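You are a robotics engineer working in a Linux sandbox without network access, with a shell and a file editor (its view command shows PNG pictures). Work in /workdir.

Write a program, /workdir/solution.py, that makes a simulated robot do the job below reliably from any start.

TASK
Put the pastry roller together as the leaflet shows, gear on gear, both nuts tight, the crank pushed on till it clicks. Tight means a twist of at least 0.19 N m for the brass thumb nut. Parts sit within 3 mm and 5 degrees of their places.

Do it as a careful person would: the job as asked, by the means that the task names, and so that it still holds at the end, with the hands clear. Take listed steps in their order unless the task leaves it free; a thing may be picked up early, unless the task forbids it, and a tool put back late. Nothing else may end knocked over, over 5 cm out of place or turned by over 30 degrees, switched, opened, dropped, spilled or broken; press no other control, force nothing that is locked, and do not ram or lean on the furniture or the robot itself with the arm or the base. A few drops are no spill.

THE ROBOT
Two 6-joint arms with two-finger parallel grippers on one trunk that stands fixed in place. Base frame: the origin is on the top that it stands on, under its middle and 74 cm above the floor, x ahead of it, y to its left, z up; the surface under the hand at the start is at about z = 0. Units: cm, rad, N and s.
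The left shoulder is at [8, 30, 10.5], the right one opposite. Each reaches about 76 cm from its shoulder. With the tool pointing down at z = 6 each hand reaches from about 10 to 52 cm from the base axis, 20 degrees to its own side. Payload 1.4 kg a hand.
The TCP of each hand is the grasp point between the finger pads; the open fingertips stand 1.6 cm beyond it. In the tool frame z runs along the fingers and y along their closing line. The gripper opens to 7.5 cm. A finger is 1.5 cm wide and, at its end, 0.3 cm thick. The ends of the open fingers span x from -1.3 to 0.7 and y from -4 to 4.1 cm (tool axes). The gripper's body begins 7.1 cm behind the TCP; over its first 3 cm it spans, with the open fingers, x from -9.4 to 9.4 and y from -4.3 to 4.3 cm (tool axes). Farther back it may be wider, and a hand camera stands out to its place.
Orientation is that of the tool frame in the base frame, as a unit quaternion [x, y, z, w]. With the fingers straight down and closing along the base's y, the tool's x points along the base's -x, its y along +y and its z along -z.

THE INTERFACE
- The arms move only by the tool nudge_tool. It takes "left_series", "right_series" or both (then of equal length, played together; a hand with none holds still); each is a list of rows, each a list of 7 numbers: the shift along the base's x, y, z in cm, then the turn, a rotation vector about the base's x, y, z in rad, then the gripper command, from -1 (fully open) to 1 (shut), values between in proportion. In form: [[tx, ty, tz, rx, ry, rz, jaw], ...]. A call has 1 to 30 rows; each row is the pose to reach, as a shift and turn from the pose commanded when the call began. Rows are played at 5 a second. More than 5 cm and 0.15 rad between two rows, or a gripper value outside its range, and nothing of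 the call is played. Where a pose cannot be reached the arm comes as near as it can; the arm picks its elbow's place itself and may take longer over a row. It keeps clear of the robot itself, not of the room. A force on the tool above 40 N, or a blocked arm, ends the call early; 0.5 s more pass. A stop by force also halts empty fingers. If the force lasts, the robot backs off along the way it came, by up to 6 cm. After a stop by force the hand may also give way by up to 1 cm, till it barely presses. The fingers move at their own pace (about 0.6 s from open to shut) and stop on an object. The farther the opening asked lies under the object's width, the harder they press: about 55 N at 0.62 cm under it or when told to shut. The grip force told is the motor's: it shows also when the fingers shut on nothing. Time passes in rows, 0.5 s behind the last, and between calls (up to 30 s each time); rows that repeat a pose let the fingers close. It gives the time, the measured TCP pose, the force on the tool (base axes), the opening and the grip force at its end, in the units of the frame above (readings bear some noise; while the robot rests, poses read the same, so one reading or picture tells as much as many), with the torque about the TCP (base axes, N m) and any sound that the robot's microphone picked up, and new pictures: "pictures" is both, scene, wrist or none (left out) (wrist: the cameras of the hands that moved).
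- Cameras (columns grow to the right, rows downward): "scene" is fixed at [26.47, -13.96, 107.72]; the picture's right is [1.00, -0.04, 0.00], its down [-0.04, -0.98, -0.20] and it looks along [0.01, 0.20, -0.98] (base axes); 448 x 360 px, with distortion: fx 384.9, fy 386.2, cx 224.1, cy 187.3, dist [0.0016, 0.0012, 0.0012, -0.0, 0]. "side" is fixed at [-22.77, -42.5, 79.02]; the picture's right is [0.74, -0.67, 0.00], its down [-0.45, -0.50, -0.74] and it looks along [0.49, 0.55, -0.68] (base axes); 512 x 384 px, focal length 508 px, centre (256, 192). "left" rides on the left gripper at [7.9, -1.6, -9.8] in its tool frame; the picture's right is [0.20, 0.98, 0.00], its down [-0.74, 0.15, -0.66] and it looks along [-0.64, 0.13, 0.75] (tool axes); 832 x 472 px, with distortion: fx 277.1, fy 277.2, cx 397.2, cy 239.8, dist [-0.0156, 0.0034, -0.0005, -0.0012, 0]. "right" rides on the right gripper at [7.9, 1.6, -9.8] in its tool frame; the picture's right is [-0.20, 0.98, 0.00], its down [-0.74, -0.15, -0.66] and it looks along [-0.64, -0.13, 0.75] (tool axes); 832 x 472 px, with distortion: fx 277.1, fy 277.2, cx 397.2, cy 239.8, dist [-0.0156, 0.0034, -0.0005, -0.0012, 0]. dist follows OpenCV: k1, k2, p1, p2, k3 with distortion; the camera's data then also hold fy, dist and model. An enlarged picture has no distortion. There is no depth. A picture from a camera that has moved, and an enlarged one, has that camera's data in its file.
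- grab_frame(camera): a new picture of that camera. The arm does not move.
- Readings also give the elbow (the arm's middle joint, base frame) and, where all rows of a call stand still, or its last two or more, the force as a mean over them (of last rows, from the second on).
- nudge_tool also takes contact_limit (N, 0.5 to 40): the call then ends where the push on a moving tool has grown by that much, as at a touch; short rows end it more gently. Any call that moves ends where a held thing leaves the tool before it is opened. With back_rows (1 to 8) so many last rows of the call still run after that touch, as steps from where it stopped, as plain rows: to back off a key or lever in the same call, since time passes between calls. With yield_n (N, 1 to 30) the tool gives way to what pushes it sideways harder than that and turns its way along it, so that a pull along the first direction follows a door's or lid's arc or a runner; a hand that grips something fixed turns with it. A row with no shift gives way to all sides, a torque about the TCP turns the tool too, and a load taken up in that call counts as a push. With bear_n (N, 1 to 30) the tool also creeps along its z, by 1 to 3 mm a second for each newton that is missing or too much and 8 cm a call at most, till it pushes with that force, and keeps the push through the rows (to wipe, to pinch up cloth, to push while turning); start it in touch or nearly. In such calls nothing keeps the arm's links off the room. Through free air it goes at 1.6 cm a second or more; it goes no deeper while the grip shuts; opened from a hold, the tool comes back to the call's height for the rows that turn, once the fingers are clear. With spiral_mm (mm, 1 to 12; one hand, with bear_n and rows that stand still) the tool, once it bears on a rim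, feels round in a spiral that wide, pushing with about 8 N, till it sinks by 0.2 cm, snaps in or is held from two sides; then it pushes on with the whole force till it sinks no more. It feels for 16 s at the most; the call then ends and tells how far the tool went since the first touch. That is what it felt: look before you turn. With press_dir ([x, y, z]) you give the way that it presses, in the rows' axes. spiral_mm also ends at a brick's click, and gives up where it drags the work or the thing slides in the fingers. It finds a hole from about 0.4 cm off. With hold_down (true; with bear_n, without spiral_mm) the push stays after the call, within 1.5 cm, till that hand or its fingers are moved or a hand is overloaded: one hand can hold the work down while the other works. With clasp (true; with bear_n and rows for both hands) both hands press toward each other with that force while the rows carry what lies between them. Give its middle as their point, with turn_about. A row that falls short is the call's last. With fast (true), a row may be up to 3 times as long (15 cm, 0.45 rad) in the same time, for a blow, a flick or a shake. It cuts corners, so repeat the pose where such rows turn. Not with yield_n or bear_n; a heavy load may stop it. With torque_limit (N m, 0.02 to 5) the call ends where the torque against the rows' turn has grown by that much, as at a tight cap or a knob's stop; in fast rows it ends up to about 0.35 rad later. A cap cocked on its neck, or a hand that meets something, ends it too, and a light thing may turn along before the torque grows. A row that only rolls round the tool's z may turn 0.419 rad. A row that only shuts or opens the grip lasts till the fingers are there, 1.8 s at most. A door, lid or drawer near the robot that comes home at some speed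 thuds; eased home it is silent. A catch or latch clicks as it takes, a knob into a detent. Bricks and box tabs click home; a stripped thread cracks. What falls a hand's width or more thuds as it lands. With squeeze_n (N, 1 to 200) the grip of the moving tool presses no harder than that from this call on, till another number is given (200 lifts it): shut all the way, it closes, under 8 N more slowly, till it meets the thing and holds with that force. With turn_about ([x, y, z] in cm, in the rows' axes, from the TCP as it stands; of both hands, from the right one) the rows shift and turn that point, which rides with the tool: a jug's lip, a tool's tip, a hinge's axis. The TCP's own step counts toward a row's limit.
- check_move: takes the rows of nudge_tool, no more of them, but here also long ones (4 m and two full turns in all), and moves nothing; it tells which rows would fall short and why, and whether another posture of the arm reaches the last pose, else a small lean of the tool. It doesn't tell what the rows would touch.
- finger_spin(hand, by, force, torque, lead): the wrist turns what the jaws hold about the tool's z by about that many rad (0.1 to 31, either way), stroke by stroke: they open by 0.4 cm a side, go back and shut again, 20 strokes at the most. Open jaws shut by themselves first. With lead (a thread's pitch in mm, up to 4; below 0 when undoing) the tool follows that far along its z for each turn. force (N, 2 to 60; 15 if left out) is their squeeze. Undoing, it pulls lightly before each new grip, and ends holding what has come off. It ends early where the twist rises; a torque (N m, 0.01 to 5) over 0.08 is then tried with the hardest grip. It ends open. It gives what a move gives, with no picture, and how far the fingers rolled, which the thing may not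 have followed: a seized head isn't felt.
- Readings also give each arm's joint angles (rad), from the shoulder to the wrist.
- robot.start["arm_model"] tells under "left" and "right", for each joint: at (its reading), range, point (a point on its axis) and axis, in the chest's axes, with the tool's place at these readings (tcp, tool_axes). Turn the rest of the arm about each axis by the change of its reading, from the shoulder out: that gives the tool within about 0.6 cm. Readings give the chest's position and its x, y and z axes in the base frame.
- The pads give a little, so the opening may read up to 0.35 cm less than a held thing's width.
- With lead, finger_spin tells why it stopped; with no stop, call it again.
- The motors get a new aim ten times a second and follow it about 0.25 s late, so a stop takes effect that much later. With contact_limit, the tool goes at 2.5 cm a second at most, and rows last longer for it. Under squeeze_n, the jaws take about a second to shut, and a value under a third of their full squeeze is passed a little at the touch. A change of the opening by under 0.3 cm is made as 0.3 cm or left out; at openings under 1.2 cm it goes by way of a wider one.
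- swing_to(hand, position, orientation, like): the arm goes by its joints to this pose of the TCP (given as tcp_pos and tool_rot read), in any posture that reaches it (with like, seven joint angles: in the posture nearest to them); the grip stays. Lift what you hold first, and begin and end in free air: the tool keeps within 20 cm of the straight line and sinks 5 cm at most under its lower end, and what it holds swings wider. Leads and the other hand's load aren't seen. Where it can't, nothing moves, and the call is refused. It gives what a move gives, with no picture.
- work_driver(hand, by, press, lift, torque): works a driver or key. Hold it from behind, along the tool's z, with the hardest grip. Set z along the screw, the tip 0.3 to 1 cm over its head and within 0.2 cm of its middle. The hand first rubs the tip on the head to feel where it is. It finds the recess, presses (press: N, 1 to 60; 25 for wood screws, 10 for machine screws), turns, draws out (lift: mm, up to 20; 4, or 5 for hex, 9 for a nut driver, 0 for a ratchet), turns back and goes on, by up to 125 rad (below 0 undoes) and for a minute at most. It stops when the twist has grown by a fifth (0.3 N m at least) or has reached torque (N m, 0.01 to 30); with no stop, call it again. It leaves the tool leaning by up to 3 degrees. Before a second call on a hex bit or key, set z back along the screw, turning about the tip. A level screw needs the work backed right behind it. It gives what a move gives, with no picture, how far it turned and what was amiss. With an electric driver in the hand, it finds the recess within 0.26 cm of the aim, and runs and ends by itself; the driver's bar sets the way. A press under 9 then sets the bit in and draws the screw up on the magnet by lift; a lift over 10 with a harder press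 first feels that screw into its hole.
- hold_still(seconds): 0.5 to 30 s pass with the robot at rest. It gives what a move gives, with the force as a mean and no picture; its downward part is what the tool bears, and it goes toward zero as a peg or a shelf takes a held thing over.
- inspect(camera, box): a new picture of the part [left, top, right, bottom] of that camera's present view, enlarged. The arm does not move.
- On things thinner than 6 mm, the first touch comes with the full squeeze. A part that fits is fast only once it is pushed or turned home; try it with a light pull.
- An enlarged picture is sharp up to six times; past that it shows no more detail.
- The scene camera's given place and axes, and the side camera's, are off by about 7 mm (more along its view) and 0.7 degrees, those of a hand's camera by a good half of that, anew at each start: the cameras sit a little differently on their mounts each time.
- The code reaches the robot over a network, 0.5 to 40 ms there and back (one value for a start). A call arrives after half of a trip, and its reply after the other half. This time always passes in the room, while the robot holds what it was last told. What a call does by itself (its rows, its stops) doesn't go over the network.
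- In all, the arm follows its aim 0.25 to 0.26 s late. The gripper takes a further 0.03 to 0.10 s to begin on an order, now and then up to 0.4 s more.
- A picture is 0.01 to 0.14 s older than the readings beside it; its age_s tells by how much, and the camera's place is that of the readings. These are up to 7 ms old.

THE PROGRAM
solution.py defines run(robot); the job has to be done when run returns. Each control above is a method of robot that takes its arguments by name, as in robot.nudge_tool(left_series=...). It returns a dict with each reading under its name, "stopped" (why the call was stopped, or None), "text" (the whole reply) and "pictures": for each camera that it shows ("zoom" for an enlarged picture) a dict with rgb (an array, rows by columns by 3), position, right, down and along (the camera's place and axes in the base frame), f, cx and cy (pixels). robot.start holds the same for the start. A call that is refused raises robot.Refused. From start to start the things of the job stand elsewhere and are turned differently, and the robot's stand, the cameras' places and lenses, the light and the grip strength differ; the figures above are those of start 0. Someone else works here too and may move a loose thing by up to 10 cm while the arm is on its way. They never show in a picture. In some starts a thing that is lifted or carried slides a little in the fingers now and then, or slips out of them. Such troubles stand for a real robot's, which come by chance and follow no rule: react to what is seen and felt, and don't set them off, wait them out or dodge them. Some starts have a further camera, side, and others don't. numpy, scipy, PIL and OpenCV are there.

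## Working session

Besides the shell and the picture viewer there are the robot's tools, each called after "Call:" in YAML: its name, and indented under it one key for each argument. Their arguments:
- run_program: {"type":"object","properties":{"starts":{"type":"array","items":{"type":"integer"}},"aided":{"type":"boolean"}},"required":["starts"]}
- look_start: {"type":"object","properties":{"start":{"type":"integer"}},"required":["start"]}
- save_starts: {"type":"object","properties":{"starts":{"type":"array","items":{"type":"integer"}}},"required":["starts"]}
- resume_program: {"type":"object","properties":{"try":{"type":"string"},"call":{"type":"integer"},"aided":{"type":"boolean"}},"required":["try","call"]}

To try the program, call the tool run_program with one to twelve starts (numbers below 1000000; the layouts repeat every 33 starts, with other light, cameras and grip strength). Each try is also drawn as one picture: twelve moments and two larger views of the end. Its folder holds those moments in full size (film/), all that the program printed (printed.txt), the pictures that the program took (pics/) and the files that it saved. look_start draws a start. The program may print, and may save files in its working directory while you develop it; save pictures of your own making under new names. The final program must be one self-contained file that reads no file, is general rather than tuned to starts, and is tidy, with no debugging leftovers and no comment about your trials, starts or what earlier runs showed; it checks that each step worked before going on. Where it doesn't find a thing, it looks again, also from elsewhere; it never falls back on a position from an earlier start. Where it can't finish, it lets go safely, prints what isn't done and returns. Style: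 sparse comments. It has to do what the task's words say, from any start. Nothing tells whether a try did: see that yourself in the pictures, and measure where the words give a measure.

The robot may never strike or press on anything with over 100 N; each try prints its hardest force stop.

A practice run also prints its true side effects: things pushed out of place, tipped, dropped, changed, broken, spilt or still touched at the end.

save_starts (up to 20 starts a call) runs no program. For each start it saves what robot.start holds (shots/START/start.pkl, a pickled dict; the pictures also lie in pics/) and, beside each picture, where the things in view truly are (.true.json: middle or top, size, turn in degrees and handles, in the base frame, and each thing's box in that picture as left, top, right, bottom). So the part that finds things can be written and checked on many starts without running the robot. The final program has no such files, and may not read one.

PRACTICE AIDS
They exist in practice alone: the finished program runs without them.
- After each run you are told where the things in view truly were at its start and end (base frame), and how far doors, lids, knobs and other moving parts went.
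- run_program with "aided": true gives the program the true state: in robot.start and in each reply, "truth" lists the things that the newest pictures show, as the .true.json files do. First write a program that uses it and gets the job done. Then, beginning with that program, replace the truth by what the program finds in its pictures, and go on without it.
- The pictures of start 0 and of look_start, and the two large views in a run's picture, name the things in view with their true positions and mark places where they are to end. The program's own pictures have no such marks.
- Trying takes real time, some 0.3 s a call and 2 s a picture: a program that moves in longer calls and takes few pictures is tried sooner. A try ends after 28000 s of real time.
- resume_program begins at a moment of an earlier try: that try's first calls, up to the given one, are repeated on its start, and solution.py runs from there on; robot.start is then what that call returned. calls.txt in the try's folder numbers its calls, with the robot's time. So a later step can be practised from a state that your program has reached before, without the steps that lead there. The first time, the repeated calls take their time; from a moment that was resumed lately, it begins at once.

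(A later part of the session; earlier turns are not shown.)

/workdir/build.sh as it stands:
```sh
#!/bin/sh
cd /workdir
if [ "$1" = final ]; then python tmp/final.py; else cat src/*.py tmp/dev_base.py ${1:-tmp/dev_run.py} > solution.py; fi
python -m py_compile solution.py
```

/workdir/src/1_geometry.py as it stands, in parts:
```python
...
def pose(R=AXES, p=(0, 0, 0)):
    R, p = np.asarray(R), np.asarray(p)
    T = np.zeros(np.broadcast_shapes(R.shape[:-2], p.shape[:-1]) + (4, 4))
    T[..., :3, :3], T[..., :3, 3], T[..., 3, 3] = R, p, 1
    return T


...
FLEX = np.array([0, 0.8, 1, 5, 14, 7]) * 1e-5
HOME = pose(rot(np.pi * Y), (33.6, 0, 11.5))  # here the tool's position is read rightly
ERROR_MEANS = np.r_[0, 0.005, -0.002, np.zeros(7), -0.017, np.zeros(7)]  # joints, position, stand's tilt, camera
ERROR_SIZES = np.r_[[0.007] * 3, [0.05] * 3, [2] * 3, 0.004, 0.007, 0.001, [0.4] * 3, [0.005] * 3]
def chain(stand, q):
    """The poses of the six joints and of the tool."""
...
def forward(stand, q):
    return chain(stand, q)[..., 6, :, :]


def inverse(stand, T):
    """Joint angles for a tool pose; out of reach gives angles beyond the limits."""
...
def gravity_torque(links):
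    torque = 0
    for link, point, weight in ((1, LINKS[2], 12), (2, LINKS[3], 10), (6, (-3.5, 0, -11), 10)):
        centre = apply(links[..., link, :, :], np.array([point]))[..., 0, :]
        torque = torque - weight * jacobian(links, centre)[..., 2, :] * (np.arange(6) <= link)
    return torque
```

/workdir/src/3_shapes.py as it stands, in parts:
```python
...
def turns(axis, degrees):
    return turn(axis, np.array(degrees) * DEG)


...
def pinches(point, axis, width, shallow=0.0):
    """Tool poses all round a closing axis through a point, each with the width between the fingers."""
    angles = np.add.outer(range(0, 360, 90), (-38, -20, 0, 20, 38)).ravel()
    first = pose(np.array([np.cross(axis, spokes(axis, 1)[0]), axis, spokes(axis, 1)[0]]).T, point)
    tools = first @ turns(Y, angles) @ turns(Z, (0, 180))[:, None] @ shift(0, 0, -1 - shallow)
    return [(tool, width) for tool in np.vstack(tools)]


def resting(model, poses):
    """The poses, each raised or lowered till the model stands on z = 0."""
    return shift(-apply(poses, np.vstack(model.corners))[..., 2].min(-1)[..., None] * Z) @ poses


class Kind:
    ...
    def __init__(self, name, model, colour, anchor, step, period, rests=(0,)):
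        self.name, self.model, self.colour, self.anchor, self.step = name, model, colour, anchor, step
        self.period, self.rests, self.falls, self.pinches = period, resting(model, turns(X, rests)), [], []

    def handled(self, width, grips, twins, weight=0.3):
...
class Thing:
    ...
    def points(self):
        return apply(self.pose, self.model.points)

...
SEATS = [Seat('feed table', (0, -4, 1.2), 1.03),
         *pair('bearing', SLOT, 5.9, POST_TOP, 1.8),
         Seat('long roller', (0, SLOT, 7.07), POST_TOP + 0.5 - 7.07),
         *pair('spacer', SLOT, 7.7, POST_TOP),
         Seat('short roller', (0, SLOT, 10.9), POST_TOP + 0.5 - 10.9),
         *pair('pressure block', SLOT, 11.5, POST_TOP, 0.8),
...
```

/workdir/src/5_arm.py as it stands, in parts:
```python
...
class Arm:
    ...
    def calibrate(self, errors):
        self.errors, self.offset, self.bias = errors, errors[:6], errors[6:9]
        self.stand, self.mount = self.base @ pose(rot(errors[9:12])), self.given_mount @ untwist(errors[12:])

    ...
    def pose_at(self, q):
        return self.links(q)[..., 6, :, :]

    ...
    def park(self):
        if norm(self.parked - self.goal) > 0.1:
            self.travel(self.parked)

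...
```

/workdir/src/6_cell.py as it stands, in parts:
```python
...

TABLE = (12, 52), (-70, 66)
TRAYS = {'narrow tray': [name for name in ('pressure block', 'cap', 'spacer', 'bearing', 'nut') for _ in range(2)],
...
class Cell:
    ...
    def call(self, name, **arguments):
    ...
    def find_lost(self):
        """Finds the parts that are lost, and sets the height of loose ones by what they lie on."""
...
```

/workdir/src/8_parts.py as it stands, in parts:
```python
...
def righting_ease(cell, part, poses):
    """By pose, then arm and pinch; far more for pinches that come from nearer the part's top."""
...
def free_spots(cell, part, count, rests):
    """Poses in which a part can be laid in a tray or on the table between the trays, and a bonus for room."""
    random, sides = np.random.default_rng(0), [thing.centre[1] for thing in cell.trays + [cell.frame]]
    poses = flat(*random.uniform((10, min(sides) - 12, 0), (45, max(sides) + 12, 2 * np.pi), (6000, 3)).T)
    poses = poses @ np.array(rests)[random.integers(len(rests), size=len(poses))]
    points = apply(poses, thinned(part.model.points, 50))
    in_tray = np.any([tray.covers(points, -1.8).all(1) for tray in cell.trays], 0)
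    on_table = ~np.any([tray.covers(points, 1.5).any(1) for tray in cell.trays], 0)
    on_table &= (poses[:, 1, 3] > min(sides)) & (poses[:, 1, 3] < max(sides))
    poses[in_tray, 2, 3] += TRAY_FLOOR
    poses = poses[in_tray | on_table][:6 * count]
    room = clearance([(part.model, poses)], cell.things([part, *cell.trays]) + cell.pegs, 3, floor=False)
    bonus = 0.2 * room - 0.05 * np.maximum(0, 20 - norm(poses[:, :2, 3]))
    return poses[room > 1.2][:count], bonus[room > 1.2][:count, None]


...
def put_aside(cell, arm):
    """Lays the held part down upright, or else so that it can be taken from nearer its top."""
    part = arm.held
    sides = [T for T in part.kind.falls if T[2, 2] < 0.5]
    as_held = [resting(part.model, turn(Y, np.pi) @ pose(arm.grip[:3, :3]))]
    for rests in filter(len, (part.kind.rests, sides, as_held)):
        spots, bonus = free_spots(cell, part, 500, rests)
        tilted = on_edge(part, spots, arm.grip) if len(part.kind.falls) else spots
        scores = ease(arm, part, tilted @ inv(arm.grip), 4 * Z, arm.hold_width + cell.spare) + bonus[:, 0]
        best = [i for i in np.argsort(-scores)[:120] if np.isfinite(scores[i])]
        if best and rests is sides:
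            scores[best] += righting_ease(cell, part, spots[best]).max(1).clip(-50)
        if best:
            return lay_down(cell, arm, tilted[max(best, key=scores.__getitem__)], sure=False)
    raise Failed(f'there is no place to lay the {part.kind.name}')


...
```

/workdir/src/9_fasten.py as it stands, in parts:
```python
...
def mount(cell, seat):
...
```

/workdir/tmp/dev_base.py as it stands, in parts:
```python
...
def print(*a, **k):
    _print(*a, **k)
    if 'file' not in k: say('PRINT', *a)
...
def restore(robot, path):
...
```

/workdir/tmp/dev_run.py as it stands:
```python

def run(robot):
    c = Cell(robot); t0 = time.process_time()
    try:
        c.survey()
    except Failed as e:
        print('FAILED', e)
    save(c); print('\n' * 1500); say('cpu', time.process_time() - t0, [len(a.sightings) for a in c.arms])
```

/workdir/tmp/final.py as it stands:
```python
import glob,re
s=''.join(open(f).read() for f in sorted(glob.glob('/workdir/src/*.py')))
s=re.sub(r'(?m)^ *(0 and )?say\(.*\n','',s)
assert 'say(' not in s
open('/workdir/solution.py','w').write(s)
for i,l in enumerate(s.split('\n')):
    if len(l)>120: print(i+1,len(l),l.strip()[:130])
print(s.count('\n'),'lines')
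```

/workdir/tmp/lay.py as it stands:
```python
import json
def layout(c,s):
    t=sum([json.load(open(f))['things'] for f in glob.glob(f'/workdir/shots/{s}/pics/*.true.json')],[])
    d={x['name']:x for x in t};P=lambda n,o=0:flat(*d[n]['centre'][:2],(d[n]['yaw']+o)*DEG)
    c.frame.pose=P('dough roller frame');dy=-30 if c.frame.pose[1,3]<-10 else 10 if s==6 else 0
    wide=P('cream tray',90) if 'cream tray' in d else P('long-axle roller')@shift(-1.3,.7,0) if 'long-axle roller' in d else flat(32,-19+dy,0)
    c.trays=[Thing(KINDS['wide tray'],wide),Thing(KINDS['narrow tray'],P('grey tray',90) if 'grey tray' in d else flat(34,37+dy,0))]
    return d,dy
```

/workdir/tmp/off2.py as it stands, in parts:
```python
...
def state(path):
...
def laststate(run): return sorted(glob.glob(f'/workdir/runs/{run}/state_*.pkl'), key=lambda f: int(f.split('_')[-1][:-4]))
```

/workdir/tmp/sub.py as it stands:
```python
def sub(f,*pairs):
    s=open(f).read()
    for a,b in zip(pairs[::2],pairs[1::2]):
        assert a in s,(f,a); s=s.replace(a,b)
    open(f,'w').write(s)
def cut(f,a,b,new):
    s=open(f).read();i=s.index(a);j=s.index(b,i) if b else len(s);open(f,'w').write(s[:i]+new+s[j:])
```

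```bash
cd /workdir && cat > tmp/t40.py <<'EOF'
exec(open('/workdir/tmp/off2.py').read())
for f in laststate('039_start177')[-7:]:
    c=state(f); p=[p for p in c.parts if p.kind.name=='crank'][0]; p.lost=False; seat=SEATS[13]
    c.find_lost()
    for caution in (1,.25):
        c.caution=caution
        s=righting_ease(c,p,p.pose[None])[0]
        print(f[-8:],caution,np.flatnonzero(np.isfinite(s)), s.max(), (p.pose@p.kind.pinches[s.argmax()%len(p.kind.pinches)])[:3,2])
EOF
OMP_NUM_THREADS=1 python tmp/t40.py; ls runs/039_start177 | head -50; sed -n 745,752p runs/039_start177/calls.txt; cat tmp/x19.py; cat tmp/t9.py; cat tmp/lay2.py | head -40
```

```text
_751.pkl 1 [72 73 74 75] 1.7249088969321935 [-0.03   0.003 -1.   ]
_751.pkl 0.25 [72 73 74 75] 1.7442870277199714 [ 0.309  0.06  -0.949]
_769.pkl 1 [72 73 74] 1.7661258276298644 [-0.013 -0.005 -1.   ]
_769.pkl 0.25 [72 73 74] 1.7648427738328527 [-0.013 -0.005 -1.   ]
_787.pkl 1 [72 73 74] 1.762419187024116 [-0.014 -0.001 -1.   ]
_787.pkl 0.25 [72 73 74] 1.7602849719913674 [-0.014 -0.001 -1.   ]
_804.pkl 1 [72 73 74 75] 1.748537750373897 [-0.03  -0.02  -0.999]
_804.pkl 0.25 [72 73 74 75] 1.7492643555080862 [-0.03  -0.02  -0.999]
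_823.pkl 1 [72 73 74] 1.7496224596713856 [-0.004 -0.005 -1.   ]
_823.pkl 0.25 [72 73 74] 1.7503886789421612 [-0.004 -0.005 -1.   ]
_842.pkl 1 [72 73 74] 1.758661889969191 [-0.02  -0.008 -1.   ]
_842.pkl 0.25 [72 73 74 75] 1.7560687023582848 [-0.02  -0.008 -1.   ]
_859.pkl 1 [72 73 74] 1.764697428033031 [-0.009  0.002 -1.   ]
_859.pkl 0.25 [72 73 74] 1.7640476016528066 [-0.009  0.002 -1.   ]
calls.txt
film
film.png
log.txt
pics
printed.txt
shots
solution.py
state_102.pkl
state_120.pkl
state_141.pkl
state_177.pkl
state_214.pkl
state_234.pkl
state_253.pkl
state_300.pkl
state_371.pkl
state_416.pkl
state_436.pkl
state_458.pkl
state_479.pkl
state_513.pkl
state_622.pkl
state_69.pkl
state_729.pkl
state_733.pkl
state_751.pkl
state_769.pkl
state_787.pkl
state_804.pkl
state_823.pkl
state_842.pkl
state_859.pkl
745 1760.8 s nudge_tool
746 1760.8 s inspect
747 1768.7 s nudge_tool
748 1768.7 s inspect
749 1774.8 s nudge_tool
750 1774.8 s inspect
751 1779.4 s grab_frame
752 1780.1 s nudge_tool
exec(open('/workdir/tmp/off2.py').read()); exec(open('/workdir/tmp/lay2.py').read())
say=lambda *a:0
c=state(laststate('026_start0')[0])
for a in c.arms: a.held=None;a.calibrate(randerr(a));a.q=a.goal=a.parked.copy()
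for s in (eval(sys.argv[1]) if ',' in sys.argv[1] else range(int(sys.argv[1]),33,2)):
    t0=time.time();miss=fill(c,s);c.join(c.parts[0],None)
    c.pegs=[(PEGS,p.pose) for p in c.parts if 'roller' in p.kind.name]
    for a in c.arms:
        e=randerr(a)
        if len(sys.argv)>3: e[3]=float(sys.argv[3]);a.calibrate(e);e[6:9]-=(a.pose_at(inverse(np.eye(4),HOME))-a.base@HOME)[:3,3]
        a.calibrate(e)
    r=[] if handy(c,c.frame.pose,5) else frame_route(c)
    G=min([clearance([(FRAME,T[None])],c.things([c.frame]),3,False)[0] for _,T in r]+[3])
    if r: c.frame.pose=r[-1][1]
    for _ in range(50):
        e=np.random.normal(size=3)*[1,1,5*DEG]*float(sys.argv[2]);T=flat(*(c.frame.pose[:2,3]+e[:2]),heading(c.frame.pose)+e[2],FEET)
        if handy(c,T,5) and clearance([(FRAME,T[None])],c.things([c.frame]),2,False)[0]>.3: break
    c.frame.pose=T
    out=''
    for seat in SEATS:
        c.caution=1
        try:
            for n in range(5):
                for k in range(4):
                    for p in c.parts: p.lost=False
                    try: part,arm,grip,twin,spot=plan(c,seat,[p for p in c.parts if p.kind is seat.kind and p.seat is None]);break
                    except Failed:
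                        out+='!'
                        if k==3: raise
                out+=arm.side[0]
                if spot is None: break
                part.pose=spot
            if seat.kind.name=='nut': y=swing(arm,c.frame.pose@seat.pose);out+='%d'%((y[0]-y[-1])/DEG)
        except Failed as e:
            ps=[p for p in c.parts if p.kind is seat.kind and p.seat is None];ps[0].lost=False;print(seat.kind.name,'take',np.isfinite(np.vstack([lying_ease(c,p,p.pose[None]) for p in ps])).sum(),'seat',np.isfinite(seat_ease(c,ps[0],seat,seat.kind.grips)).sum())
            out+='FAIL';part=[p for p in c.parts if p.kind is seat.kind and p.seat is None][0];twin=np.eye(4)
        c.join(part,seat.pose@twin);out+=' '
    print(s,c.frame.pose[:2,3].round(),round(heading(c.frame.pose)/DEG),len(r),'gap %.1f'%G,out,len(miss),round(time.time()-t0),flush=True)
exec(open('/workdir/tmp/lay.py').read())
def things(s):
    t=sum([json.load(open(f))['things'] for f in glob.glob(f'/workdir/shots/{s}/pics/*.true.json')],[]);o=[]
    for x in t:
        if not any(y['name']==x['name'] and y['centre']==x['centre'] for y in o): o.append(x)
    return o
NM={'brass bearing':('bearing',0),'spacer block':('spacer',0),'pressure block':('pressure block',0),'long-axle roller':('long roller',90),'short-axle roller':('short roller',90),'feed table':('feed table',0),'cheek cap':('cap',0),'crank':('crank',-90),'brass thumb nut':('nut',0)}
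def mk(x):
    n,o=NM[x['name']];k=KINDS[n];T=flat(0,0,(x['yaw']+o)*DEG,.4)@k.rests[0]
    T[:2,3]=np.array(x['centre'][:2])-T[:2,:3]@k.model.centre;return Thing(k,T)
def fill(c,s):
    d,dy=layout(c,s);c.parts=[mk(x) for x in things(s) if x['name'] in NM];miss=[]
    for x in things(0):
        if x['name'] in NM:
            p=mk(x);two=p.kind.name in TRAYS['narrow tray']
            if two: p.pose=c.trays[1].pose@inv(flat(34.5,37,0))@p.pose if abs(wrap(heading(c.trays[1].pose)))<1 else c.trays[1].pose@inv(flat(34.5,37,np.pi))@p.pose
            else: p.pose=shift(0,dy,0)@p.pose
            same=[q for q in c.parts if q.kind is p.kind]
            if len(same)<1+two and not any(norm(q.centre-p.centre)<2.5 for q in same): c.parts.append(p);miss.append(p.kind.name[:4])
    return miss

def randerr(a):
    e=ERROR_MEANS+ERROR_SIZES*np.random.normal(size=18)*.8;a.calibrate(e)
    e[6:9]-=(a.pose_at(inverse(np.eye(4),HOME))-a.base@HOME)[:3,3];return ecat: tmp/x19.py: No such file or directory
```

```bash
cd /workdir && python - <<'EOF'
s=open('tmp/lay2.py').read()
i=s.index('def randerr')
s=s[:i]+'''def fixhome(a,e):
    a.calibrate(e); home=inverse(np.eye(4),HOME); home=home+FLEX*gravity_torque(chain(np.eye(4),home))
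    e[6:9]=-(forward(a.stand,home+a.offset)-a.base@HOME)[:3,3]; return e
def randerr(a):
    return fixhome(a,ERROR_MEANS+ERROR_SIZES*np.random.normal(size=18))
'''
open('tmp/lay2.py','w').write(s)
s=open('tmp/t9.py').read()
s=s.replace("a.calibrate(e);e[6:9]-=(a.pose_at(inverse(np.eye(4),HOME))-a.base@HOME)[:3,3]","fixhome(a,e)").replace("len(miss),round","[a.bias.round(1) for a in c.arms],round")
open('tmp/t9.py','w').write(s)
EOF
grep -n "ERROR_\|HOME" src/1_geometry.py
(OMP_NUM_THREADS=1 timeout 560 python tmp/t9.py 0 1 > tmp/t9a.txt 2>&1 &  OMP_NUM_THREADS=1 timeout 560 python tmp/t9.py 1 1 > tmp/t9b.txt 2>&1; wait); cat tmp/t9a.txt tmp/t9b.txt; ls tmp/x*.py; cat tmp/x20.py | head -20
```

```text
128:HOME = pose(rot(np.pi * Y), (33.6, 0, 11.5))  # here the tool's position is read rightly
129:ERROR_MEANS = np.r_[0, 0.005, -0.002, np.zeros(7), -0.017, np.zeros(7)]  # joints, position, stand's tilt, camera
130:ERROR_SIZES = np.r_[[0.007] * 3, [0.05] * 3, [2] * 3, 0.004, 0.007, 0.001, [0.4] * 3, [0.005] * 3]
0 [28. 10.] 67 26 gap 1.6 r l l rl l ll rl l ll l l l148 l152 rl  [array([-0.7,  0. , -0. ]), array([ 1.7,  1.3, -0.4])] 12
2 [28. 12.] 52 0 gap 3.0 r lr l r l ll rl l ll l l l108 l108 rl  [array([-2.8,  0.7,  0.3]), array([-0.1, -1.3, -0.2])] 10
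4 [18.  3.] 15 28 gap 1.6 r l lr rl l ll r lr lr l l l168 l172 rl  [array([ 0.3, -0.2,  0.1]), array([ 1.7,  1.6, -0.9])] 14
6 [31. 18.] 51 9 gap 2.1 r l l l l l l l l l l l148 l152 rl  [array([-0.9,  0.1,  0.2]), array([ 0.6, -0.7, -0.5])] 4
8 [26. 10.] 39 9 gap 1.7 r l l l l ll l l ll l l l183 l184 rl  [array([ 2. ,  0.1, -0.4]), array([ 0.2, -0.5,  0.3])] 8
10 [23.  5.] 17 11 gap 3.0 l lr l r l ll l lr ll l l l140 l135 rl  [array([-1.5,  0.3,  0.3]), array([ 0.5, -1.1, -0.5])] 10
12 [ 33. -18.] 121 8 gap 1.6 r r r r r r r r lr r lr r132 r136 rl  [array([-0.3, -0. , -0.1]), array([-1.7,  0.3,  0.4])] 7
14 [19.  3.] 4 20 gap 1.6 r l lr r l ll r l lr l l l180 l184 r  [array([ 2. , -0.1, -0.8]), array([ 2.8, -0.7, -0.5])] 6
16 [19.  5.] 16 12 gap 2.4 r l lr r l ll r l lr l l l171 l176 rl  [array([0.6, 0.8, 0.1]), array([ 1.4,  1.7, -0.5])] 9
18 [ 34. -19.] 123 4 gap 2.1 r r r r r r r r r r lr r151 r156 rl  [array([-0.8, -1.2, -0.1]), array([-0.6, -0.5, -0.1])] 6
20 [ 23. -18.] -40 7 gap 1.9 r r r r r r r r r r lr r127 r124 rr  [array([-0.1, -0.5,  0.7]), array([-2.5, -0.5,  0.9])] 6
22 [27.  9.] 60 7 gap 2.0 r lr l rl l ll l l ll l l l164 l159 rl  [array([ 0.2, -0.2, -0.4]), array([0.5, 0.2, 0.1])] 11
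24 [30. 12.] 54 22 gap 1.5 r l l l l ll l l ll l l l168 l167 rl  [array([ 0.4, -0.5, -0.4]), array([-0.8, -1.2, -0.3])] 9
26 [32. 10.] 62 0 gap 3.0 r l l rl l ll l l ll l l l172 l180 rl  [array([ 1.1,  0.7, -0.4]), array([ 2. ,  0.6, -0.8])] 10
28 [20.  4.] 11 26 gap 1.8 r l l r lr lr r l lr l l l188 l184 rl  [array([1.4, 1.1, 0.1]), array([ 2.7,  0. , -0.4])] 11
30 [30. 10.] 56 10 gap 2.2 r l l rl l ll l l ll l l l135 l140 rl  [array([-2.2,  1.2,  1. ]), array([ 2.1, -0.3, -0.5])] 9
32 [25.  9.] 35 5 gap 3.0 r l l r lr l l lr ll l l l172 l172 rl  [array([0.1, 0.7, 0.3]), array([ 0.3, -0.1,  0.3])] 10
1 [20.  2.] 20 17 gap 2.1 r l l r l ll r l ll l l l187 l184 rl  [array([ 2.5,  0.1, -0.9]), array([-2.4,  1. ,  0.2])] 7
3 [23.  6.] 45 17 gap 1.9 r lr l r l ll r lr ll l l l164 l160 rl  [array([-0.1,  1.4,  0.2]), array([1. , 0.5, 0.1])] 12
5 [ 26. -24.] -50 3 gap 2.9 r r lr r r r r r r r lr r188 r184 rr  [array([-0.8,  0.3,  0.1]), array([ 2.7, -1.8, -0.3])] 8
7 [ 33. -20.] 113 7 gap 1.6 r r r r r r r r r r lr r156 r156 rl  [array([-1.4,  0.3,  0.4]), array([-0.3,  0. , -0.3])] 6
9 [26.  9.] 68 17 gap 1.8 r l l r l ll rl l ll l l l183 l179 rl  [array([ 2.3, -0.8,  0.6]), array([-0.1,  0.5,  0.3])] 10
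11 [21.  4.] 20 18 gap 1.8 r lr lr l l ll r l ll l l l148 l152 rl  [array([-0.3, -2. , -0. ]), array([ 0.4,  1.4, -0.2])] 11
13 [28.  9.] 27 11 gap 2.0 r l l l l ll l l ll l l l167 l168 rl  [array([ 1.1, -0.9, -0.7]), array([ 0.9, -1. , -0.5])] 7
15 [ 26. -21.] -53 3 gap 2.8 r r r r r r r r r r lr r184 r180 rr  [array([-1.4,  0.1, -0.2]), array([ 0.5, -0.2,  0.4])] 6
17 [27. 10.] 32 10 gap 2.4 r lr l l lr lr r lr ll l l l144 l152 rl  [array([-0.6, -1. , -0.3]), array([ 1. ,  0.4, -0.7])] 13
19 [27. 11.] 39 15 gap 1.9 r lr l l l ll l lr ll l l l160 l164 rl  [array([-0.6, -0.8,  0.1]), array([ 0.2,  0.6, -0.1])] 12
21 [30. 10.] 65 20 gap 1.3 r l l l l ll l l ll l l l164 l163 rl  [array([-0.9, -1.8,  0.8]), array([ 0.7, -0.5, -0. ])] 8
23 [28.  9.] 41 8 gap 1.9 r lr l rl l ll l l ll l l l140 l136 rl  [array([-2. , -0.4,  0.9]), array([-1. ,  1.4,  0.2])] 10
25 [19.  2.] 17 23 gap 1.6 r lr lr r lr lr r lr lr l l l119 l116 rl  [array([-2.3,  0.2, -0.1]), array([ 1. ,  0.7, -0.2])] 15
27 [ 26. -20.] -48 3 gap 1.8 r r r r r r r r r r lr r151 r156 rr  [array([-0.7, -0.3, -0. ]), array([ 0.7, -2.3, -0.9])] 6
29 [ 26. -19.] -58 4 gap 1.6 r r r r r r r r r r lr r184 r180 rr  [array([-0.5,  1.1, -0.2]), array([ 0.2, -1.5,  0.2])] 6
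31 [26. 10.] 55 6 gap 2.3 r l l l l ll l l ll l l l184 l180 rl  [array([0.4, 0.7, 0.6]), array([ 0.1, -0.4,  0.3])] 8
tmp/x1.py
tmp/x2.py
tmp/x20.py
tmp/x3.py

def run(robot):
    c = restore(robot, '/workdir/runs/039_start193/state_674.pkl'); a = c.arms[1]
    c.call('hold_still', seconds=0.5)
    c.arms[0].park()
    rnd = np.random.default_rng(2)
    q = rnd.uniform([-0.8, -0.6, -1.15, -0.5, -1.3, -1.95], [1.6, 1.2, 1.0, 1.48, 1.3, 1.95], (100000, 6))
    T = np.vstack([a.pose_at(b) for b in batches(q, 5000)]); cam = T @ a.mount
    crank = [p for p in c.parts if p.kind.name == 'crank'][0]
    for thing, count, share, far in ((crank, 60, 0.95, 30), (c.frame, 60, 0.55, 38)):
        loc = apply(inv(cam), thinned(thing.points, 20)); u, v = np.moveaxis(loc[..., :2] / np.maximum(loc[..., 2:], .1), -1, 0)
        free = ((np.abs(u) < 1.3) & (v > -0.8) & ((v < -0.1) | ((v < .5) & (np.abs(u) > .7)))).mean(1)
        ok = np.flatnonzero((free > share) & (norm(loc).mean(1) < far) & (a.leeway(q) > 0.05) & (T[:, 2, 3] > 8))
        ok = ok[:3000]
        ok = np.concatenate([b[a.gaps(q[b], most=3) >= 3] for b in batches(ok, 500)])
        x = q[ok] * [1, 3, 2, 1, 1.5, 0.3]; picks = [0]
        while len(picks) < count:
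            picks.append(norm(x[:, None] - x[picks]).min(1).argmax())
        picks = list(ok[picks])
        while picks:
```

```bash
cd /workdir && cat > tmp/x21.py <<'EOF'

def run(robot):
    c = restore(robot, '/workdir/runs/039_start177/state_751.pkl')
    c.call('hold_still', seconds=0.5)
    for p in c.parts: p.lost = False
    mount(c, SEATS[13])
    for a in c.arms: a.park()
EOF
./build.sh tmp/x21.py
```

```text
(no output)
```

Call:
resume_program:
  try: "039_start177"
  call: 750

```text
start 177: the program crashed; ended at 3304 s after 524 calls; force stops 0; side effects: none; picture: runs/042_start177/film.png
truly, at the start (base frame, cm): dough roller frame middle [29.8, -17.5, 7.8], turned 161.0 degrees; brass bearing middle [22.8, 11.8, 1.3], turned -86.0 degrees; brass bearing middle [29.6, 12.3, 1.3], turned -86.0 degrees; spacer block middle [23.3, 5.5, 2.3], turned -86.0 degrees; spacer block middle [30.0, 5.9, 2.3], turned -86.0 degrees; pressure block middle [23.7, -0.9, 1.1], turned -86.0 degrees; pressure block middle [30.5, -0.5, 1.1], turned -86.0 degrees; long-axle roller middle [30.6, -48.1, 2.3], turned 178.0 degrees; short-axle roller middle [23.6, -46.9, 2.3], turned -179.0 degrees; feed table middle [39.8, -44.7, 4.2], turned -3.0 degrees; cheek cap middle [40.3, 13.2, 1.0], turned -86.0 degrees; cheek cap middle [40.7, 7.4, 1.0], turned -86.0 degrees; crank middle [40.4, -55.5, 1.5], turned 0.0 degrees; brass thumb nut middle [37.6, 0.4, 1.2], turned -86.0 degrees; brass thumb nut middle [44.1, 0.8, 1.2], turned -86.0 degrees; yellow t-shirt middle [21.2, -80.0, 2.2], its own corners (two of the hem, then the upper outer ends) [[16.1, -82.3, 0.3], [21.6, -79.4, 0.2], [24.4, -86.2, 0.1], [16.8, -68.5, 0.2]], the middle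 of its top edge [25.7, -76.5, 0.2], 22% lying open
truly, at the end (base frame, cm): dough roller frame middle [32.9, -18.2, 7.8], turned 140.0 degrees; brass bearing middle [38.2, -25.2, 7.1], turned -40.0 degrees; brass bearing middle [25.1, -14.3, 7.1], turned 140.0 degrees; spacer block middle [25.1, -14.3, 9.9], turned -40.0 degrees; spacer block middle [38.2, -25.2, 9.9], turned -40.0 degrees; pressure block middle [25.1, -14.4, 12.5], turned -39.0 degrees; pressure block middle [38.2, -25.1, 12.5], turned -40.0 degrees; long-axle roller middle [31.2, -19.3, 7.4], turned 50.0 degrees; short-axle roller middle [32.1, -20.1, 11.2], turned 50.0 degrees; feed table middle [35.5, -15.1, 5.3], turned -40.0 degrees; cheek cap middle [25.1, -14.4, 13.8], turned 141.0 degrees; cheek cap middle [38.3, -25.2, 13.8], turned -39.0 degrees; crank middle [10.4, -48.8, 1.1], turned -27.0 degrees; brass thumb nut middle [36.6, -27.1, 15.1], turned -140.0 degrees; brass thumb nut middle [23.5, -16.3, 15.1], turned -138.0 degrees; cream tray middle [32.5, -48.1, 0.6], turned -90.0 degrees
truly, parts that move: kitchen light switch slides from 0 (shut) to 4 (open) mm: -0 at the start, -0 to -0 on the way, -0 at the end
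Mishap: no hand can bring the crank to its place.
Mishap: no hand can bring the crank to its place.
Mishap: no hand can bring the crank to its place.
Mishap: no hand can bring the crank to its place.
Mishap: no hand can bring the crank to its place.
Mishap: the crank was not found again.
Mishap: the crank was not found again.
Mishap: the crank was not found again.
Mishap: the crank was not found again.
Mishap: the crank was not found again.
Traceback (most recent call last):
  File "solution.py", line 2277, in run
    mount(c, SEATS[13])
    ~~~~~^^^^^^^^^^^^^^
  File "solution.py", line 2189, in mount
    persist(cell, step, 10, recover)
    ~~~~~~~^^^^^^^^^^^^^^^^^^^^^^^^^
  File "solution.py", line 2172, in persist
    raise Failed('too many mishaps')
<run_path>.Failed: too many mishaps
```

```bash
cd /workdir; grep -v "learn\|rezero\|note" runs/042_start177/log.txt | cut -c1-260 | head -120
```

```text
[752 1776s 2424] PRINT Mishap: no hand can bring the crank to its place.
[757 1790s 2437] see_frame [np.float64(0.45)] [-0.08 -0.02 -0.02 -0.08 -0.11 -0.21]
[765 1814s 2459] found crank [(array([ 42.75, -50.02,   1.66]), array([ 0., -0.,  1.]), 1.21)]
[769 1826s 2472] found crank [(array([ 42.75, -50.1 ,   1.65]), array([ 0., -0.,  1.]), 1.2)]
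[769 1826s 2474] PRINT Mishap: no hand can bring the crank to its place.
[774 1845s 2491] see_frame [np.float64(0.53)] [ 0.06 -0.12  0.06 -0.17 -0.11  0.21]
[782 1870s 2515] found crank [(array([ 42.76, -49.86,   1.61]), array([ 0., -0.,  1.]), 1.27)]
[786 1882s 2527] found crank [(array([ 42.77, -50.06,   1.54]), array([0., 0., 1.]), 1.23)]
[786 1882s 2528] RIGHT crank 1 [0.02 0.   1.  ] [ 0. -0. -1.] 2.35 [ 0.01 -0.02 -1.  ]
[788 1890s 2535] confirm crank 0.48 0.82 [-0.19  0.14 -0.19  0.    0.01  0.  ]
[792 1903s 2547] gripped 2.35 [-0.06  0.04 -0.01]
[793 1903s 2548] see_held 0.15 0.49 [-0.06 -0.    0.13 -0.23  0.4  -1.1 ] 120
[793 1903s 2548] see_held 0.6 0.49 [-0.06 -0.01  0.14 -0.27  0.39 -1.09] 121
[793 1903s 2548] see_held 0.6 0.49 [-0.06 -0.01  0.14 -0.26  0.39 -1.09] 121
[797 1917s 2579] see_held 0.1 0.47 [ 0.    0.01  0.02 -0.04  0.54  0.18] 113
[797 1917s 2579] see_held 0.2 0.47 [0.   0.02 0.02 0.05 0.61 0.18] 114
[797 1917s 2579] see_held 0.2 0.41 [ 0.03  0.09 -0.1  -8.97 -1.05 -0.92] 88
[797 1917s 2579] see_held 0.3 0.47 [0.   0.02 0.01 0.05 0.58 0.18] 113
[797 1917s 2579] see_held 0.3 0.46 [0.01 0.02 0.   0.04 0.51 0.16] 112
[797 1917s 2579] see_held 0.6 0.47 [ 0.    0.01  0.02 -0.05  0.52  0.18] 112
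[797 1917s 2579] see_held 0.6 0.46 [ 0.    0.01  0.02 -0.05  0.48  0.17] 112
[798 1922s 2591] laid [ 0.02 -0.04  0.21]
[805 1939s 2608] found crank [(array([ 16.5 , -24.29,   1.11]), array([ 0., -0.,  1.]), 1.32)]
[811 1957s 2626] found crank [(array([ 16.52, -24.24,   1.12]), array([ 0., -0.,  1.]), 1.27)]
[811 1957s 2629] PRINT Mishap: no hand can bring the crank to its place.
[816 1972s 2643] see_frame [np.float64(0.55)] [-0.12  0.13  0.06  0.08 -0.02 -0.28]
[823 1994s 2663] found crank [(array([ 16.51, -24.32,   1.09]), array([ 0., -0.,  1.]), 1.19)]
[828 2008s 2677] found crank [(array([ 16.52, -24.26,   1.12]), array([ 0., -0.,  1.]), 1.26)]
[828 2008s 2678] RIGHT crank 1 [ 0.   -0.01  1.  ] [ 0. -0. -1.] 2.35 [-0.    0.01 -1.  ]
[830 2015s 2684] confirm crank 0.42 0.79 [ 0.02 -0.02 -0.02 -0.01  0.01  0.  ]
[833 2025s 2693] gripped 2.35 [ 0.02 -0.01  0.04]
[834 2025s 2694] see_held 0.15 0.38 [-0.03  0.03  0.05  0.39  0.13 -0.21] 94
[834 2025s 2694] see_held 0.6 0.32 [  0.03   0.3   -0.28 -12.12  -0.68  -2.1 ] 65
[834 2025s 2694] see_held 0.6 0.32 [  0.01   0.18  -0.15 -12.77  -1.    -2.03] 65
[837 2031s 2710] see_held 0.1 0.46 [-0.01  0.03  0.    0.46  0.49 -0.16] 112
[837 2031s 2710] see_held 0.2 0.45 [-0.01  0.06 -0.04  0.84  0.67 -0.2 ] 110
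[837 2031s 2710] see_held 0.2 0.45 [-0.01  0.05 -0.04  0.82  0.67 -0.2 ] 111
[837 2031s 2710] see_held 0.3 0.45 [-0.01  0.06 -0.05  0.91  0.64 -0.22] 109
[837 2031s 2710] see_held 0.3 0.45 [-0.01  0.06 -0.05  0.92  0.65 -0.22] 109
[837 2031s 2711] see_held 0.6 0.46 [-0.01  0.05 -0.03  0.72  0.59 -0.2 ] 111
[837 2031s 2711] see_held 0.6 0.44 [ 0.02  0.15 -0.18 -6.59 -0.63 -1.08] 104
[838 2036s 2723] laid [ 0.2  -0.04  0.23]
[844 2050s 2738] found crank [(array([ 16.75, -24.29,   1.14]), array([-0.,  0.,  1.]), 1.13)]
[849 2066s 2754] found crank [(array([ 16.74, -24.3 ,   1.07]), array([0., 0., 1.]), 1.21)]
[849 2066s 2757] PRINT Mishap: no hand can bring the crank to its place.
[854 2083s 2771] see_frame [np.float64(0.57)] [-0.03 -0.05  0.    0.1  -0.34  0.03]
[863 2111s 2795] found crank [(array([ 16.73, -24.35,   1.14]), array([0., 0., 1.]), 1.21)]
[868 2126s 2811] found crank [(array([ 16.71, -24.25,   1.08]), array([ 0., -0.,  1.]), 1.31)]
[868 2126s 2811] RIGHT crank 1 [ 0. -0.  1.] [ 0. -0. -1.] 2.35 [-0.  0. -1.]
[870 2133s 2819] confirm crank 0.45 0.81 [ 0.01  0.16 -0.14  0.   -0.   -0.01]
[873 2143s 2828] gripped 2.35 [-0.07 -0.03  0.  ]
[874 2143s 2828] see_held 0.15 0.42 [-0.02 -0.07  0.09  0.18  0.28  0.69] 108
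[874 2143s 2828] see_held 0.6 0.38 [-0.   -0.   -0.01 -6.67 -0.67 -0.18] 93
[874 2143s 2828] see_held 0.6 0.31 [  0.03   0.08  -0.08 -13.82  -0.51  -1.41] 62
[877 2149s 2843] see_held 0.1 0.45 [-0.   -0.    0.05 -0.03  0.29  0.01] 115
[877 2149s 2843] see_held 0.2 0.45 [-0.    0.    0.04 -0.01  0.25 -0.01] 114
[877 2149s 2843] see_held 0.2 0.41 [ 0.02  0.09 -0.08 -7.16 -0.77 -1.09] 98
[877 2149s 2843] see_held 0.3 0.45 [-0.    0.    0.04  0.03  0.29 -0.01] 115
[877 2149s 2843] see_held 0.3 0.45 [-0.01  0.    0.04  0.05  0.3  -0.01] 115
[877 2149s 2843] see_held 0.6 0.45 [-0.01 -0.02  0.07 -0.27  0.23  0.05] 117
[877 2149s 2843] see_held 0.6 0.41 [ 0.02  0.08 -0.07 -7.27 -0.83 -1.1 ] 98
[878 2155s 2854] laid [0.14 0.06 0.17]
[885 2172s 2871] found crank [(array([ 16.59, -24.2 ,   1.09]), array([0., 0., 1.]), 1.06)]
[889 2187s 2887] found crank [(array([ 16.61, -24.14,   1.11]), array([ 0., -0.,  1.]), 1.23)]
[889 2187s 2890] PRINT Mishap: no hand can bring the crank to its place.
[894 2203s 2903] see_frame [np.float64(0.51)] [ 0.05  0.12  0.02  0.36  0.04 -0.04]
[901 2225s 2924] found crank [(array([ 16.59, -24.24,   0.92]), array([-0.,  0.,  1.]), 1.14)]
[907 2242s 2941] found crank [(array([ 16.59, -24.18,   1.09]), array([-0., -0.,  1.]), 1.32)]
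[907 2242s 2941] RIGHT crank 1 [-0.   -0.01  1.  ] [ 0. -0. -1.] 2.35 [ 0.    0.01 -1.  ]
[909 2246s 2945] confirm crank 0.43 0.81 [ 0.02  0.    0.01 -0.01  0.01  0.  ]
[913 2259s 2957] gripped 2.35 [ 0.02 -0.02 -0.01]
[914 2259s 2958] see_held 0.15 0.4 [-0.04 -0.02 -0.07  0.37 -0.24 -0.01] 103
[914 2259s 2958] see_held 0.6 0.32 [ 0.01  0.14 -0.21 -9.07 -0.42 -1.23] 73
[914 2259s 2958] see_held 0.6 0.33 [  0.01   0.15  -0.24 -10.14  -0.83  -1.3 ] 73
[918 2271s 2985] see_held 0.1 0.46 [ 0.   -0.01  0.04 -0.29  0.21  0.08] 116
[918 2271s 2985] see_held 0.2 0.46 [ 0.   -0.01  0.03 -0.26  0.18  0.07] 116
[918 2271s 2985] see_held 0.2 0.46 [ 0.   -0.01  0.03 -0.26  0.13  0.06] 115
[918 2271s 2986] see_held 0.3 0.45 [ 0.    0.    0.02 -0.18  0.14  0.04] 114
[918 2271s 2986] see_held 0.3 0.45 [ 0.    0.    0.02 -0.2   0.14  0.04] 115
[918 2271s 2986] see_held 0.6 0.46 [ 0.   -0.02  0.05 -0.34  0.23  0.1 ] 118
[918 2271s 2986] see_held 0.6 0.46 [ 0.   -0.02  0.05 -0.37  0.16  0.09] 117
[919 2277s 2997] laid [-0.13  0.07  0.2 ]
[925 2291s 3011] found crank [(array([ 10.74, -49.16,   0.78]), array([-0.,  0., -1.]), 0.49)]
[929 2303s 3024] found crank [(array([ 10.86, -49.17,   1.18]), array([ 0.,  0., -1.]), 0.44)]
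[933 2314s 3036] found crank [(array([  7.78, -48.31,   1.46]), array([ 0.,  0., -1.]), 0.52)]
[939 2333s 3052] found crank []
[943 2344s 3062] found crank []
[947 2356s 3074] found crank [(array([ 55.38, -26.75,   1.27]), array([-0.,  0.,  1.]), 0.54)]
[951 2368s 3085] found crank []
[955 2379s 3096] found crank [(array([ 49.13, -17.86,   1.32]), array([-0.,  0.,  1.]), 0.36)]
[960 2396s 3111] found crank []
[964 2406s 3121] found crank []
[969 2420s 3133] found crank []
[973 2431s 3143] found crank []
[978 2446s 3156] found crank []
[983 2462s 3170] found crank []
[983 2462s 3170] PRINT Mishap: the crank was not found again.
[989 2480s 3186] see_frame [np.float64(0.52)] [ 0.07 -0.09 -0.09  0.11 -0.2   0.2 ]
[997 2503s 3207] found crank [(array([ 10.73, -49.01,   0.87]), array([-0., -0., -1.]), 0.6)]
[1001 2515s 3219] found crank [(array([ 10.73, -49.09,   1.27]), array([ 0., -0., -1.]), 0.49)]
[1005 2530s 3234] found crank [(array([ 11.11, -43.34,   1.1 ]), array([-0., -0.,  1.]), 0.49)]
[1010 2544s 3247] found crank []
[1015 2557s 3259] found crank []
[1019 2569s 3272] found crank [(array([ 49.29, -30.33,   0.25]), array([-0.1, -0.1,  1. ]), 0.55)]
[1024 2588s 3288] found crank []
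[1028 2597s 3299] found crank [(array([ 49.09, -20.15,   1.  ]), array([ 0., -0.,  1.]), 0.39)]
[1034 2619s 3318] found crank []
[1038 2630s 3328] found crank []
[1042 2641s 3338] found crank []
[1048 2656s 3352] found crank []
[1053 2669s 3363] found crank []
[1057 2680s 3372] found crank []
[1057 2680s 3372] PRINT Mishap: the crank was not found again.
[1063 2693s 3384] see_frame [np.float64(0.47)] [ 0.08  0.01 -0.01  0.07 -0.4  -0.05]
[1070 2714s 3404] found crank [(array([ 10.86, -49.21,   1.35]), array([ 0.,  0., -1.]), 0.43)]
[1074 2726s 3416] found crank [(array([ 10.66, -49.07,   1.25]), array([ 0.,  0., -1.]), 0.45)]
[1079 2742s 3432] found crank [(array([ 11.31, -49.31,   0.95]), array([-0., -0.,  1.]), 0.54)]
[1084 2756s 3445] found crank []
[1089 2770s 3458] found crank []
[1093 2781s 3469] found crank [(array([ 49.15, -30.73,   0.73]), array([-0., -0.,  1.]), 0.41)]
```

View /workdir/runs/042_start177/film.png

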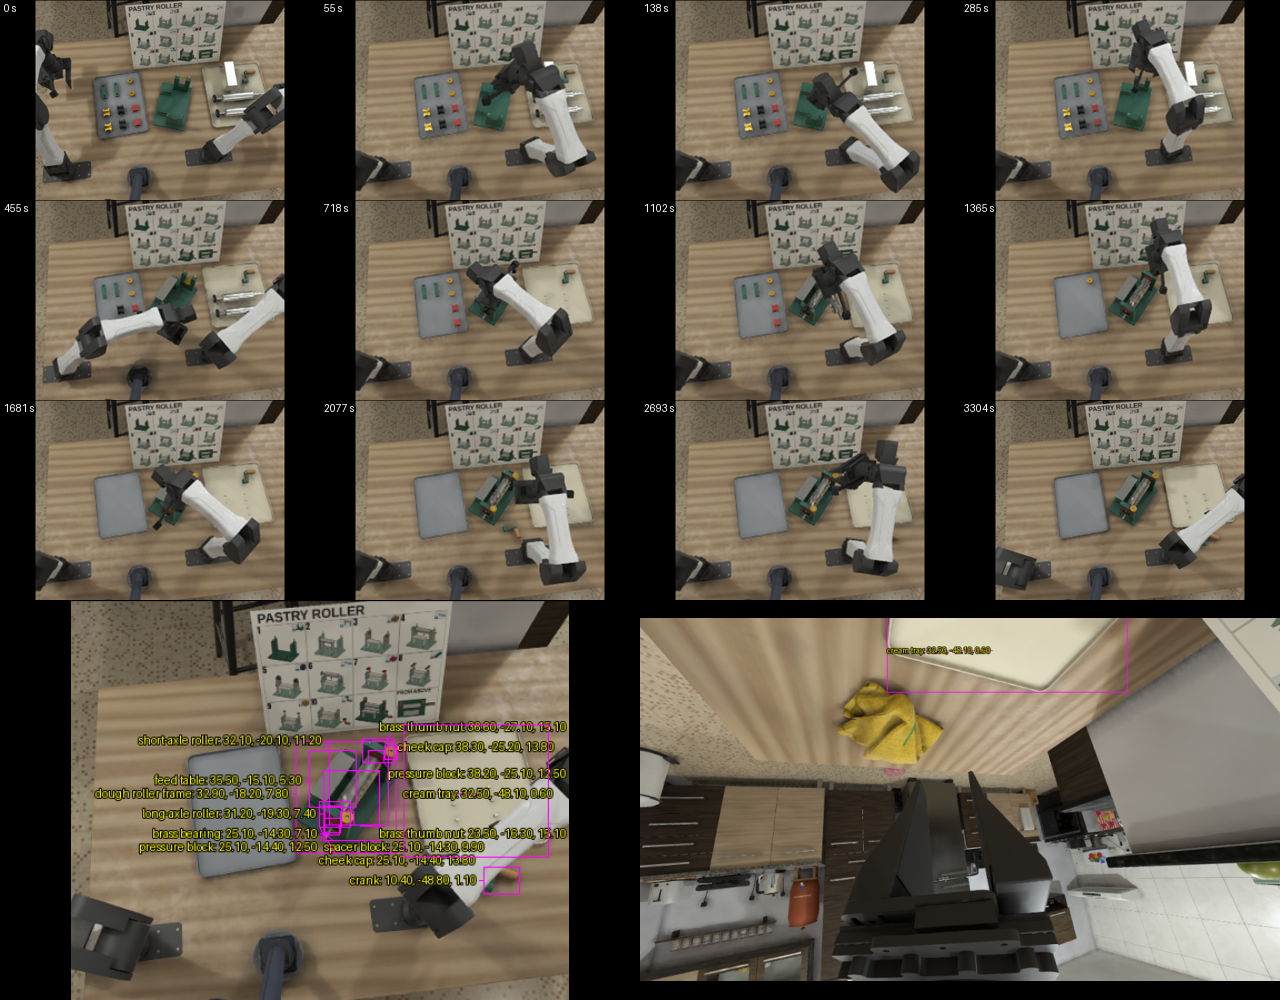

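```bash
cd /workdir/tmp && cat > ed.py <<'EOF'
from sub import *
f='../src/8_parts.py'
sub(f,'''        if best and rests is sides:
            scores[best] += righting_ease(cell, part, spots[best]).max(1).clip(-50)
        if best:
''','''        if best:
            onward = lying_ease if rests is part.kind.rests else righting_ease
            scores[best] += onward(cell, part, spots[best]).max(1, initial=-50)
''')
sub(f,'''    poses = poses[in_tray | on_table][:6 * count]
''','''    poses = poses[(in_tray | between_trays) & (points[..., 0].min(1) > TABLE[0][0] + 1)][:6 * count]
''')
sub(f,'''    on_table = ~np.any(''','''    between_trays = ~np.any(''')
sub(f,'''    on_table &= (''','''    between_trays &= (''')
sub('../src/6_cell.py','TABLE = (12, 52), (-70, 66)','TABLE = (8, 52), (-70, 66)')
f='../src/3_shapes.py'
sub(f,'''        self.period, self.rests, self.falls, self.pinches = period, resting(model, turns(X, rests)), [], []
''','''        self.period, self.rests = period, resting(model, turns(X, rests))
        self.falls, self.pinches, self.spans = [], np.empty((0, 4, 4)), []
''')
EOF
python ed.py; cd ..; sed -i 's/    for p in c.parts: p.lost = False/    for p in c.parts: p.lost, p.awkward = False, True/' tmp/x21.py; ./build.sh tmp/x21.py; cat src/4_vision.py | sed -n 195,315p; grep -h "FETCH" runs/03[69]_*/log.txt | grep -o "array(\[[^]]*\])" | tr -d 'array([])' | awk -F, '{print int($1)}' | sort -n | uniq -c | head -12
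```

```text
    level = int(np.clip(np.log2(blur * picture.f[0] / np.median(centres[near, 2])), 0, 4))
    for picks in batches(near, 50000 // samples):
        M = seen[picks]
        eyes = inv(M)[:, :3, 3]
        direction = ((eyes - model.centre) @ DIRECTIONS.T).argmax(1)
        points, facing = outline(edges, eyes, model.contour)
        facing &= open_edges.T[direction]
        pixels, n = picture.normals(M, points, edges[:, 3:6])
        weights = facing * picture.inside(pixels) * picture.sample('open', 1, pixels)
        field = picture.sample('edges', level, pixels)
        agree = field[..., 0] * (n[..., 0] ** 2 - n[..., 1] ** 2) + field[..., 1] * 2 * n[..., 0] * n[..., 1]
        edge = np.sum(agree * weights, 1) / np.maximum(weights.sum(1), 0.6 * facing.sum(1) + 1)
        in_view = weights.sum(1) / (facing.sum(1) + 1e-6)
        pixels = picture.project(apply(M, skin[:, :3]))
        facing = open_skin.T[direction] & (colours != '')
        weights, shade = facing * picture.inside(pixels) * picture.sample('open', 1, pixels), 0
        for colour in set(colours) - {''}:
            shade = shade + np.sum((picture.sample(colour, level, pixels) * weights)[:, colours == colour], 1)
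        results[:, picks] = edge, shade / np.maximum(weights.sum(1), 0.6 * facing.sum(1) + 1), in_view
    return results


def merit(pictures, model, poses, blur, samples=160):
    edge, shade, in_view = np.moveaxis([evidence(p, model, poses, blur, samples) for p in pictures], 1, 0)
    sharpness = np.array([1 / norm(poses[:, :3, 3] - p.camera[:3, 3]) for p in pictures])
    return np.average(edge + 0.4 * shade, 0, (in_view * sharpness) ** 2 + 1e-12)


def capture(pictures, model, T, spread, blur, tries=600, samples=160):
    """Random search about a pose, narrowing on what looks best."""
    random, mean, belief = np.random.default_rng(0), np.zeros(6), np.linalg.inv(spread)
    for share in (1, 0.8, 0.6, 0.45, 0.35):
        steps = mean + random.normal(size=(tries, 6)) @ np.linalg.cholesky(spread).T
        steps[0] = mean
        merits = merit(pictures, model, T @ untwist(steps), blur * share, samples)
        best = steps[np.argsort(0.002 * np.sum(steps @ belief * steps, 1) - merits)[:tries // 25]]
        mean, spread = best[0], np.cov(best.T) * 0.7 + spread * 0.08
    return T @ untwist(mean)


def grid(xs, ys, step):
    return np.array(list(itertools.product(np.arange(*xs, step), np.arange(*ys, step))))


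def beside(things, model, poses):
    """Those poses of a model that leave room for the things."""
    free = np.ones(len(poses), bool)
    for thing in things:
        close, points = norm(poses[:, :3, 3] - thing.centre) < thing.model.radius + 2 * model.radius, thing.points
        for near in batches(np.flatnonzero(close & free), 2000):
            local = apply(inv(poses[near]), thinned(points, 60))
            free[near] = ~np.all((local > model.low + 0.4) & (local < model.high - 0.4), -1).any(1)
    return poses[free]


def search(pictures, kind, region, most, floor, taken=(), rests=None):
    """The likeliest distinct poses of a kind of thing in a region, best first. floor gives the height of spots."""
    spots, poses = grid(*region, kind.step), []
    for thing in taken:
        spots = spots[~thing.covers(spots, 0)]
    spots = np.c_[spots, np.zeros(len(spots)) + floor(spots)]
    for rest in kind.rests if rests is None else rests:
        anchor = apply(rest, np.array([kind.anchor]))[0]
        shade, seen = 0, 0.2
        for picture in pictures:
            local = apply(inv(picture.camera), spots + anchor * Z)
            pixels = picture.project(local)[:, None]
            weight = (picture.inside(pixels) * picture.sample('open', 1, pixels))[:, 0] * (local[:, 2] > 3)
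            shade, seen = shade + weight * picture.sample(kind.colour, 0, pixels)[:, 0], seen + weight
        picks = [i for i in np.argsort(-shade / seen)[:2000] if shade[i] > 0.15 * seen[i]]
        period = kind.period if abs(rest[2, 2]) > 0.9 else 2 * np.pi
        yaws = np.linspace(0, period, int(period * kind.model.radius / kind.step / 1.3) + 1, endpoint=False)
        poses += [shift(spots[picks]) @ turn(Z, yaw) @ shift(-anchor * [1, 1, 0]) @ rest for yaw in yaws if picks]
    poses, best = beside(taken, kind.model, np.vstack(poses)) if poses else [], []
    if not len(poses):
        return best
    for samples, blur, keep in ((60, 0.9, 1500), (160, 0.6, 300)):
        poses = poses[np.argsort(-merit(pictures, kind.model, poses, blur * kind.step, samples))[:keep]]
    for T in poses:
        if len(best) < most and all(kind.apart(T, other) > 2.5 * kind.step for other in best):
            best.append(T)
    return best


def lying(T, shifts, yaw, height=0.25, tilt=0.7 * DEG):
    """The covariance of a thing that lies on a level top."""
    return spread_of((shifts, shifts, height), (tilt, tilt, yaw), axes=T[:3, :3].T)


def locate(pictures, kind, region, most, floor, taken=(), rests=None, blur=0.3, tilt=0.3 * DEG):
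    """Things of a kind in a region, each with a score, best first."""
    things = []
    for picture in pictures:
        picture.explain([thing for thing in taken if thing.model.radius < 15])
    for start in search(pictures, kind, region, most, floor, taken, rests):
        uneven = np.ptp(floor(apply(start, kind.model.points))) / kind.model.radius / 2
        spread = lying(start, kind.step, 1.5 * kind.step / kind.model.radius, 0.15, tilt + min(uneven, 2 * DEG))
        T = capture(pictures, kind.model, start, spread, 2 * blur, 200)
        T, _, found = fit(pictures, kind.model, T, spread, blur)
        score = found + merit(pictures, kind.model, T[None], blur, 300)[0]
        if len(beside(taken, kind.model, T[None])):
            things.append(Thing(kind, T, score - 0.3 * max(0, abs(T[2, 3] - start[2, 3]) - 0.5)))
    for picture in pictures:
        picture.cache.clear()
    return sorted(things, key=lambda thing: -thing.score)


def likeliest(pictures, things):
    """The likely thing that accounts for the most edges in the pictures, or None."""
    def worth(thing):
        model, matches = thing.model, 0
        for picture in pictures:
            T, _, found = fit([picture], model, thing.pose, spread_of(0.15, 1.5 * DEG, model.centre), 0.15)
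            matches += found * len(picture.visible(model, T)[0])
        return thing.score + 2 * np.log1p(matches)

    return max((thing for thing in things if thing.score > LIKELY), key=worth, default=None)


def around(points, margin):
    return np.c_[points.min(0) - margin, points.max(0) + margin][:2]
      1 14
      2 15
      3 16
     17 24
      2 26
      3 27
      3 28
     12 30
      2 31
      3 32
      5 35
      4 36
```

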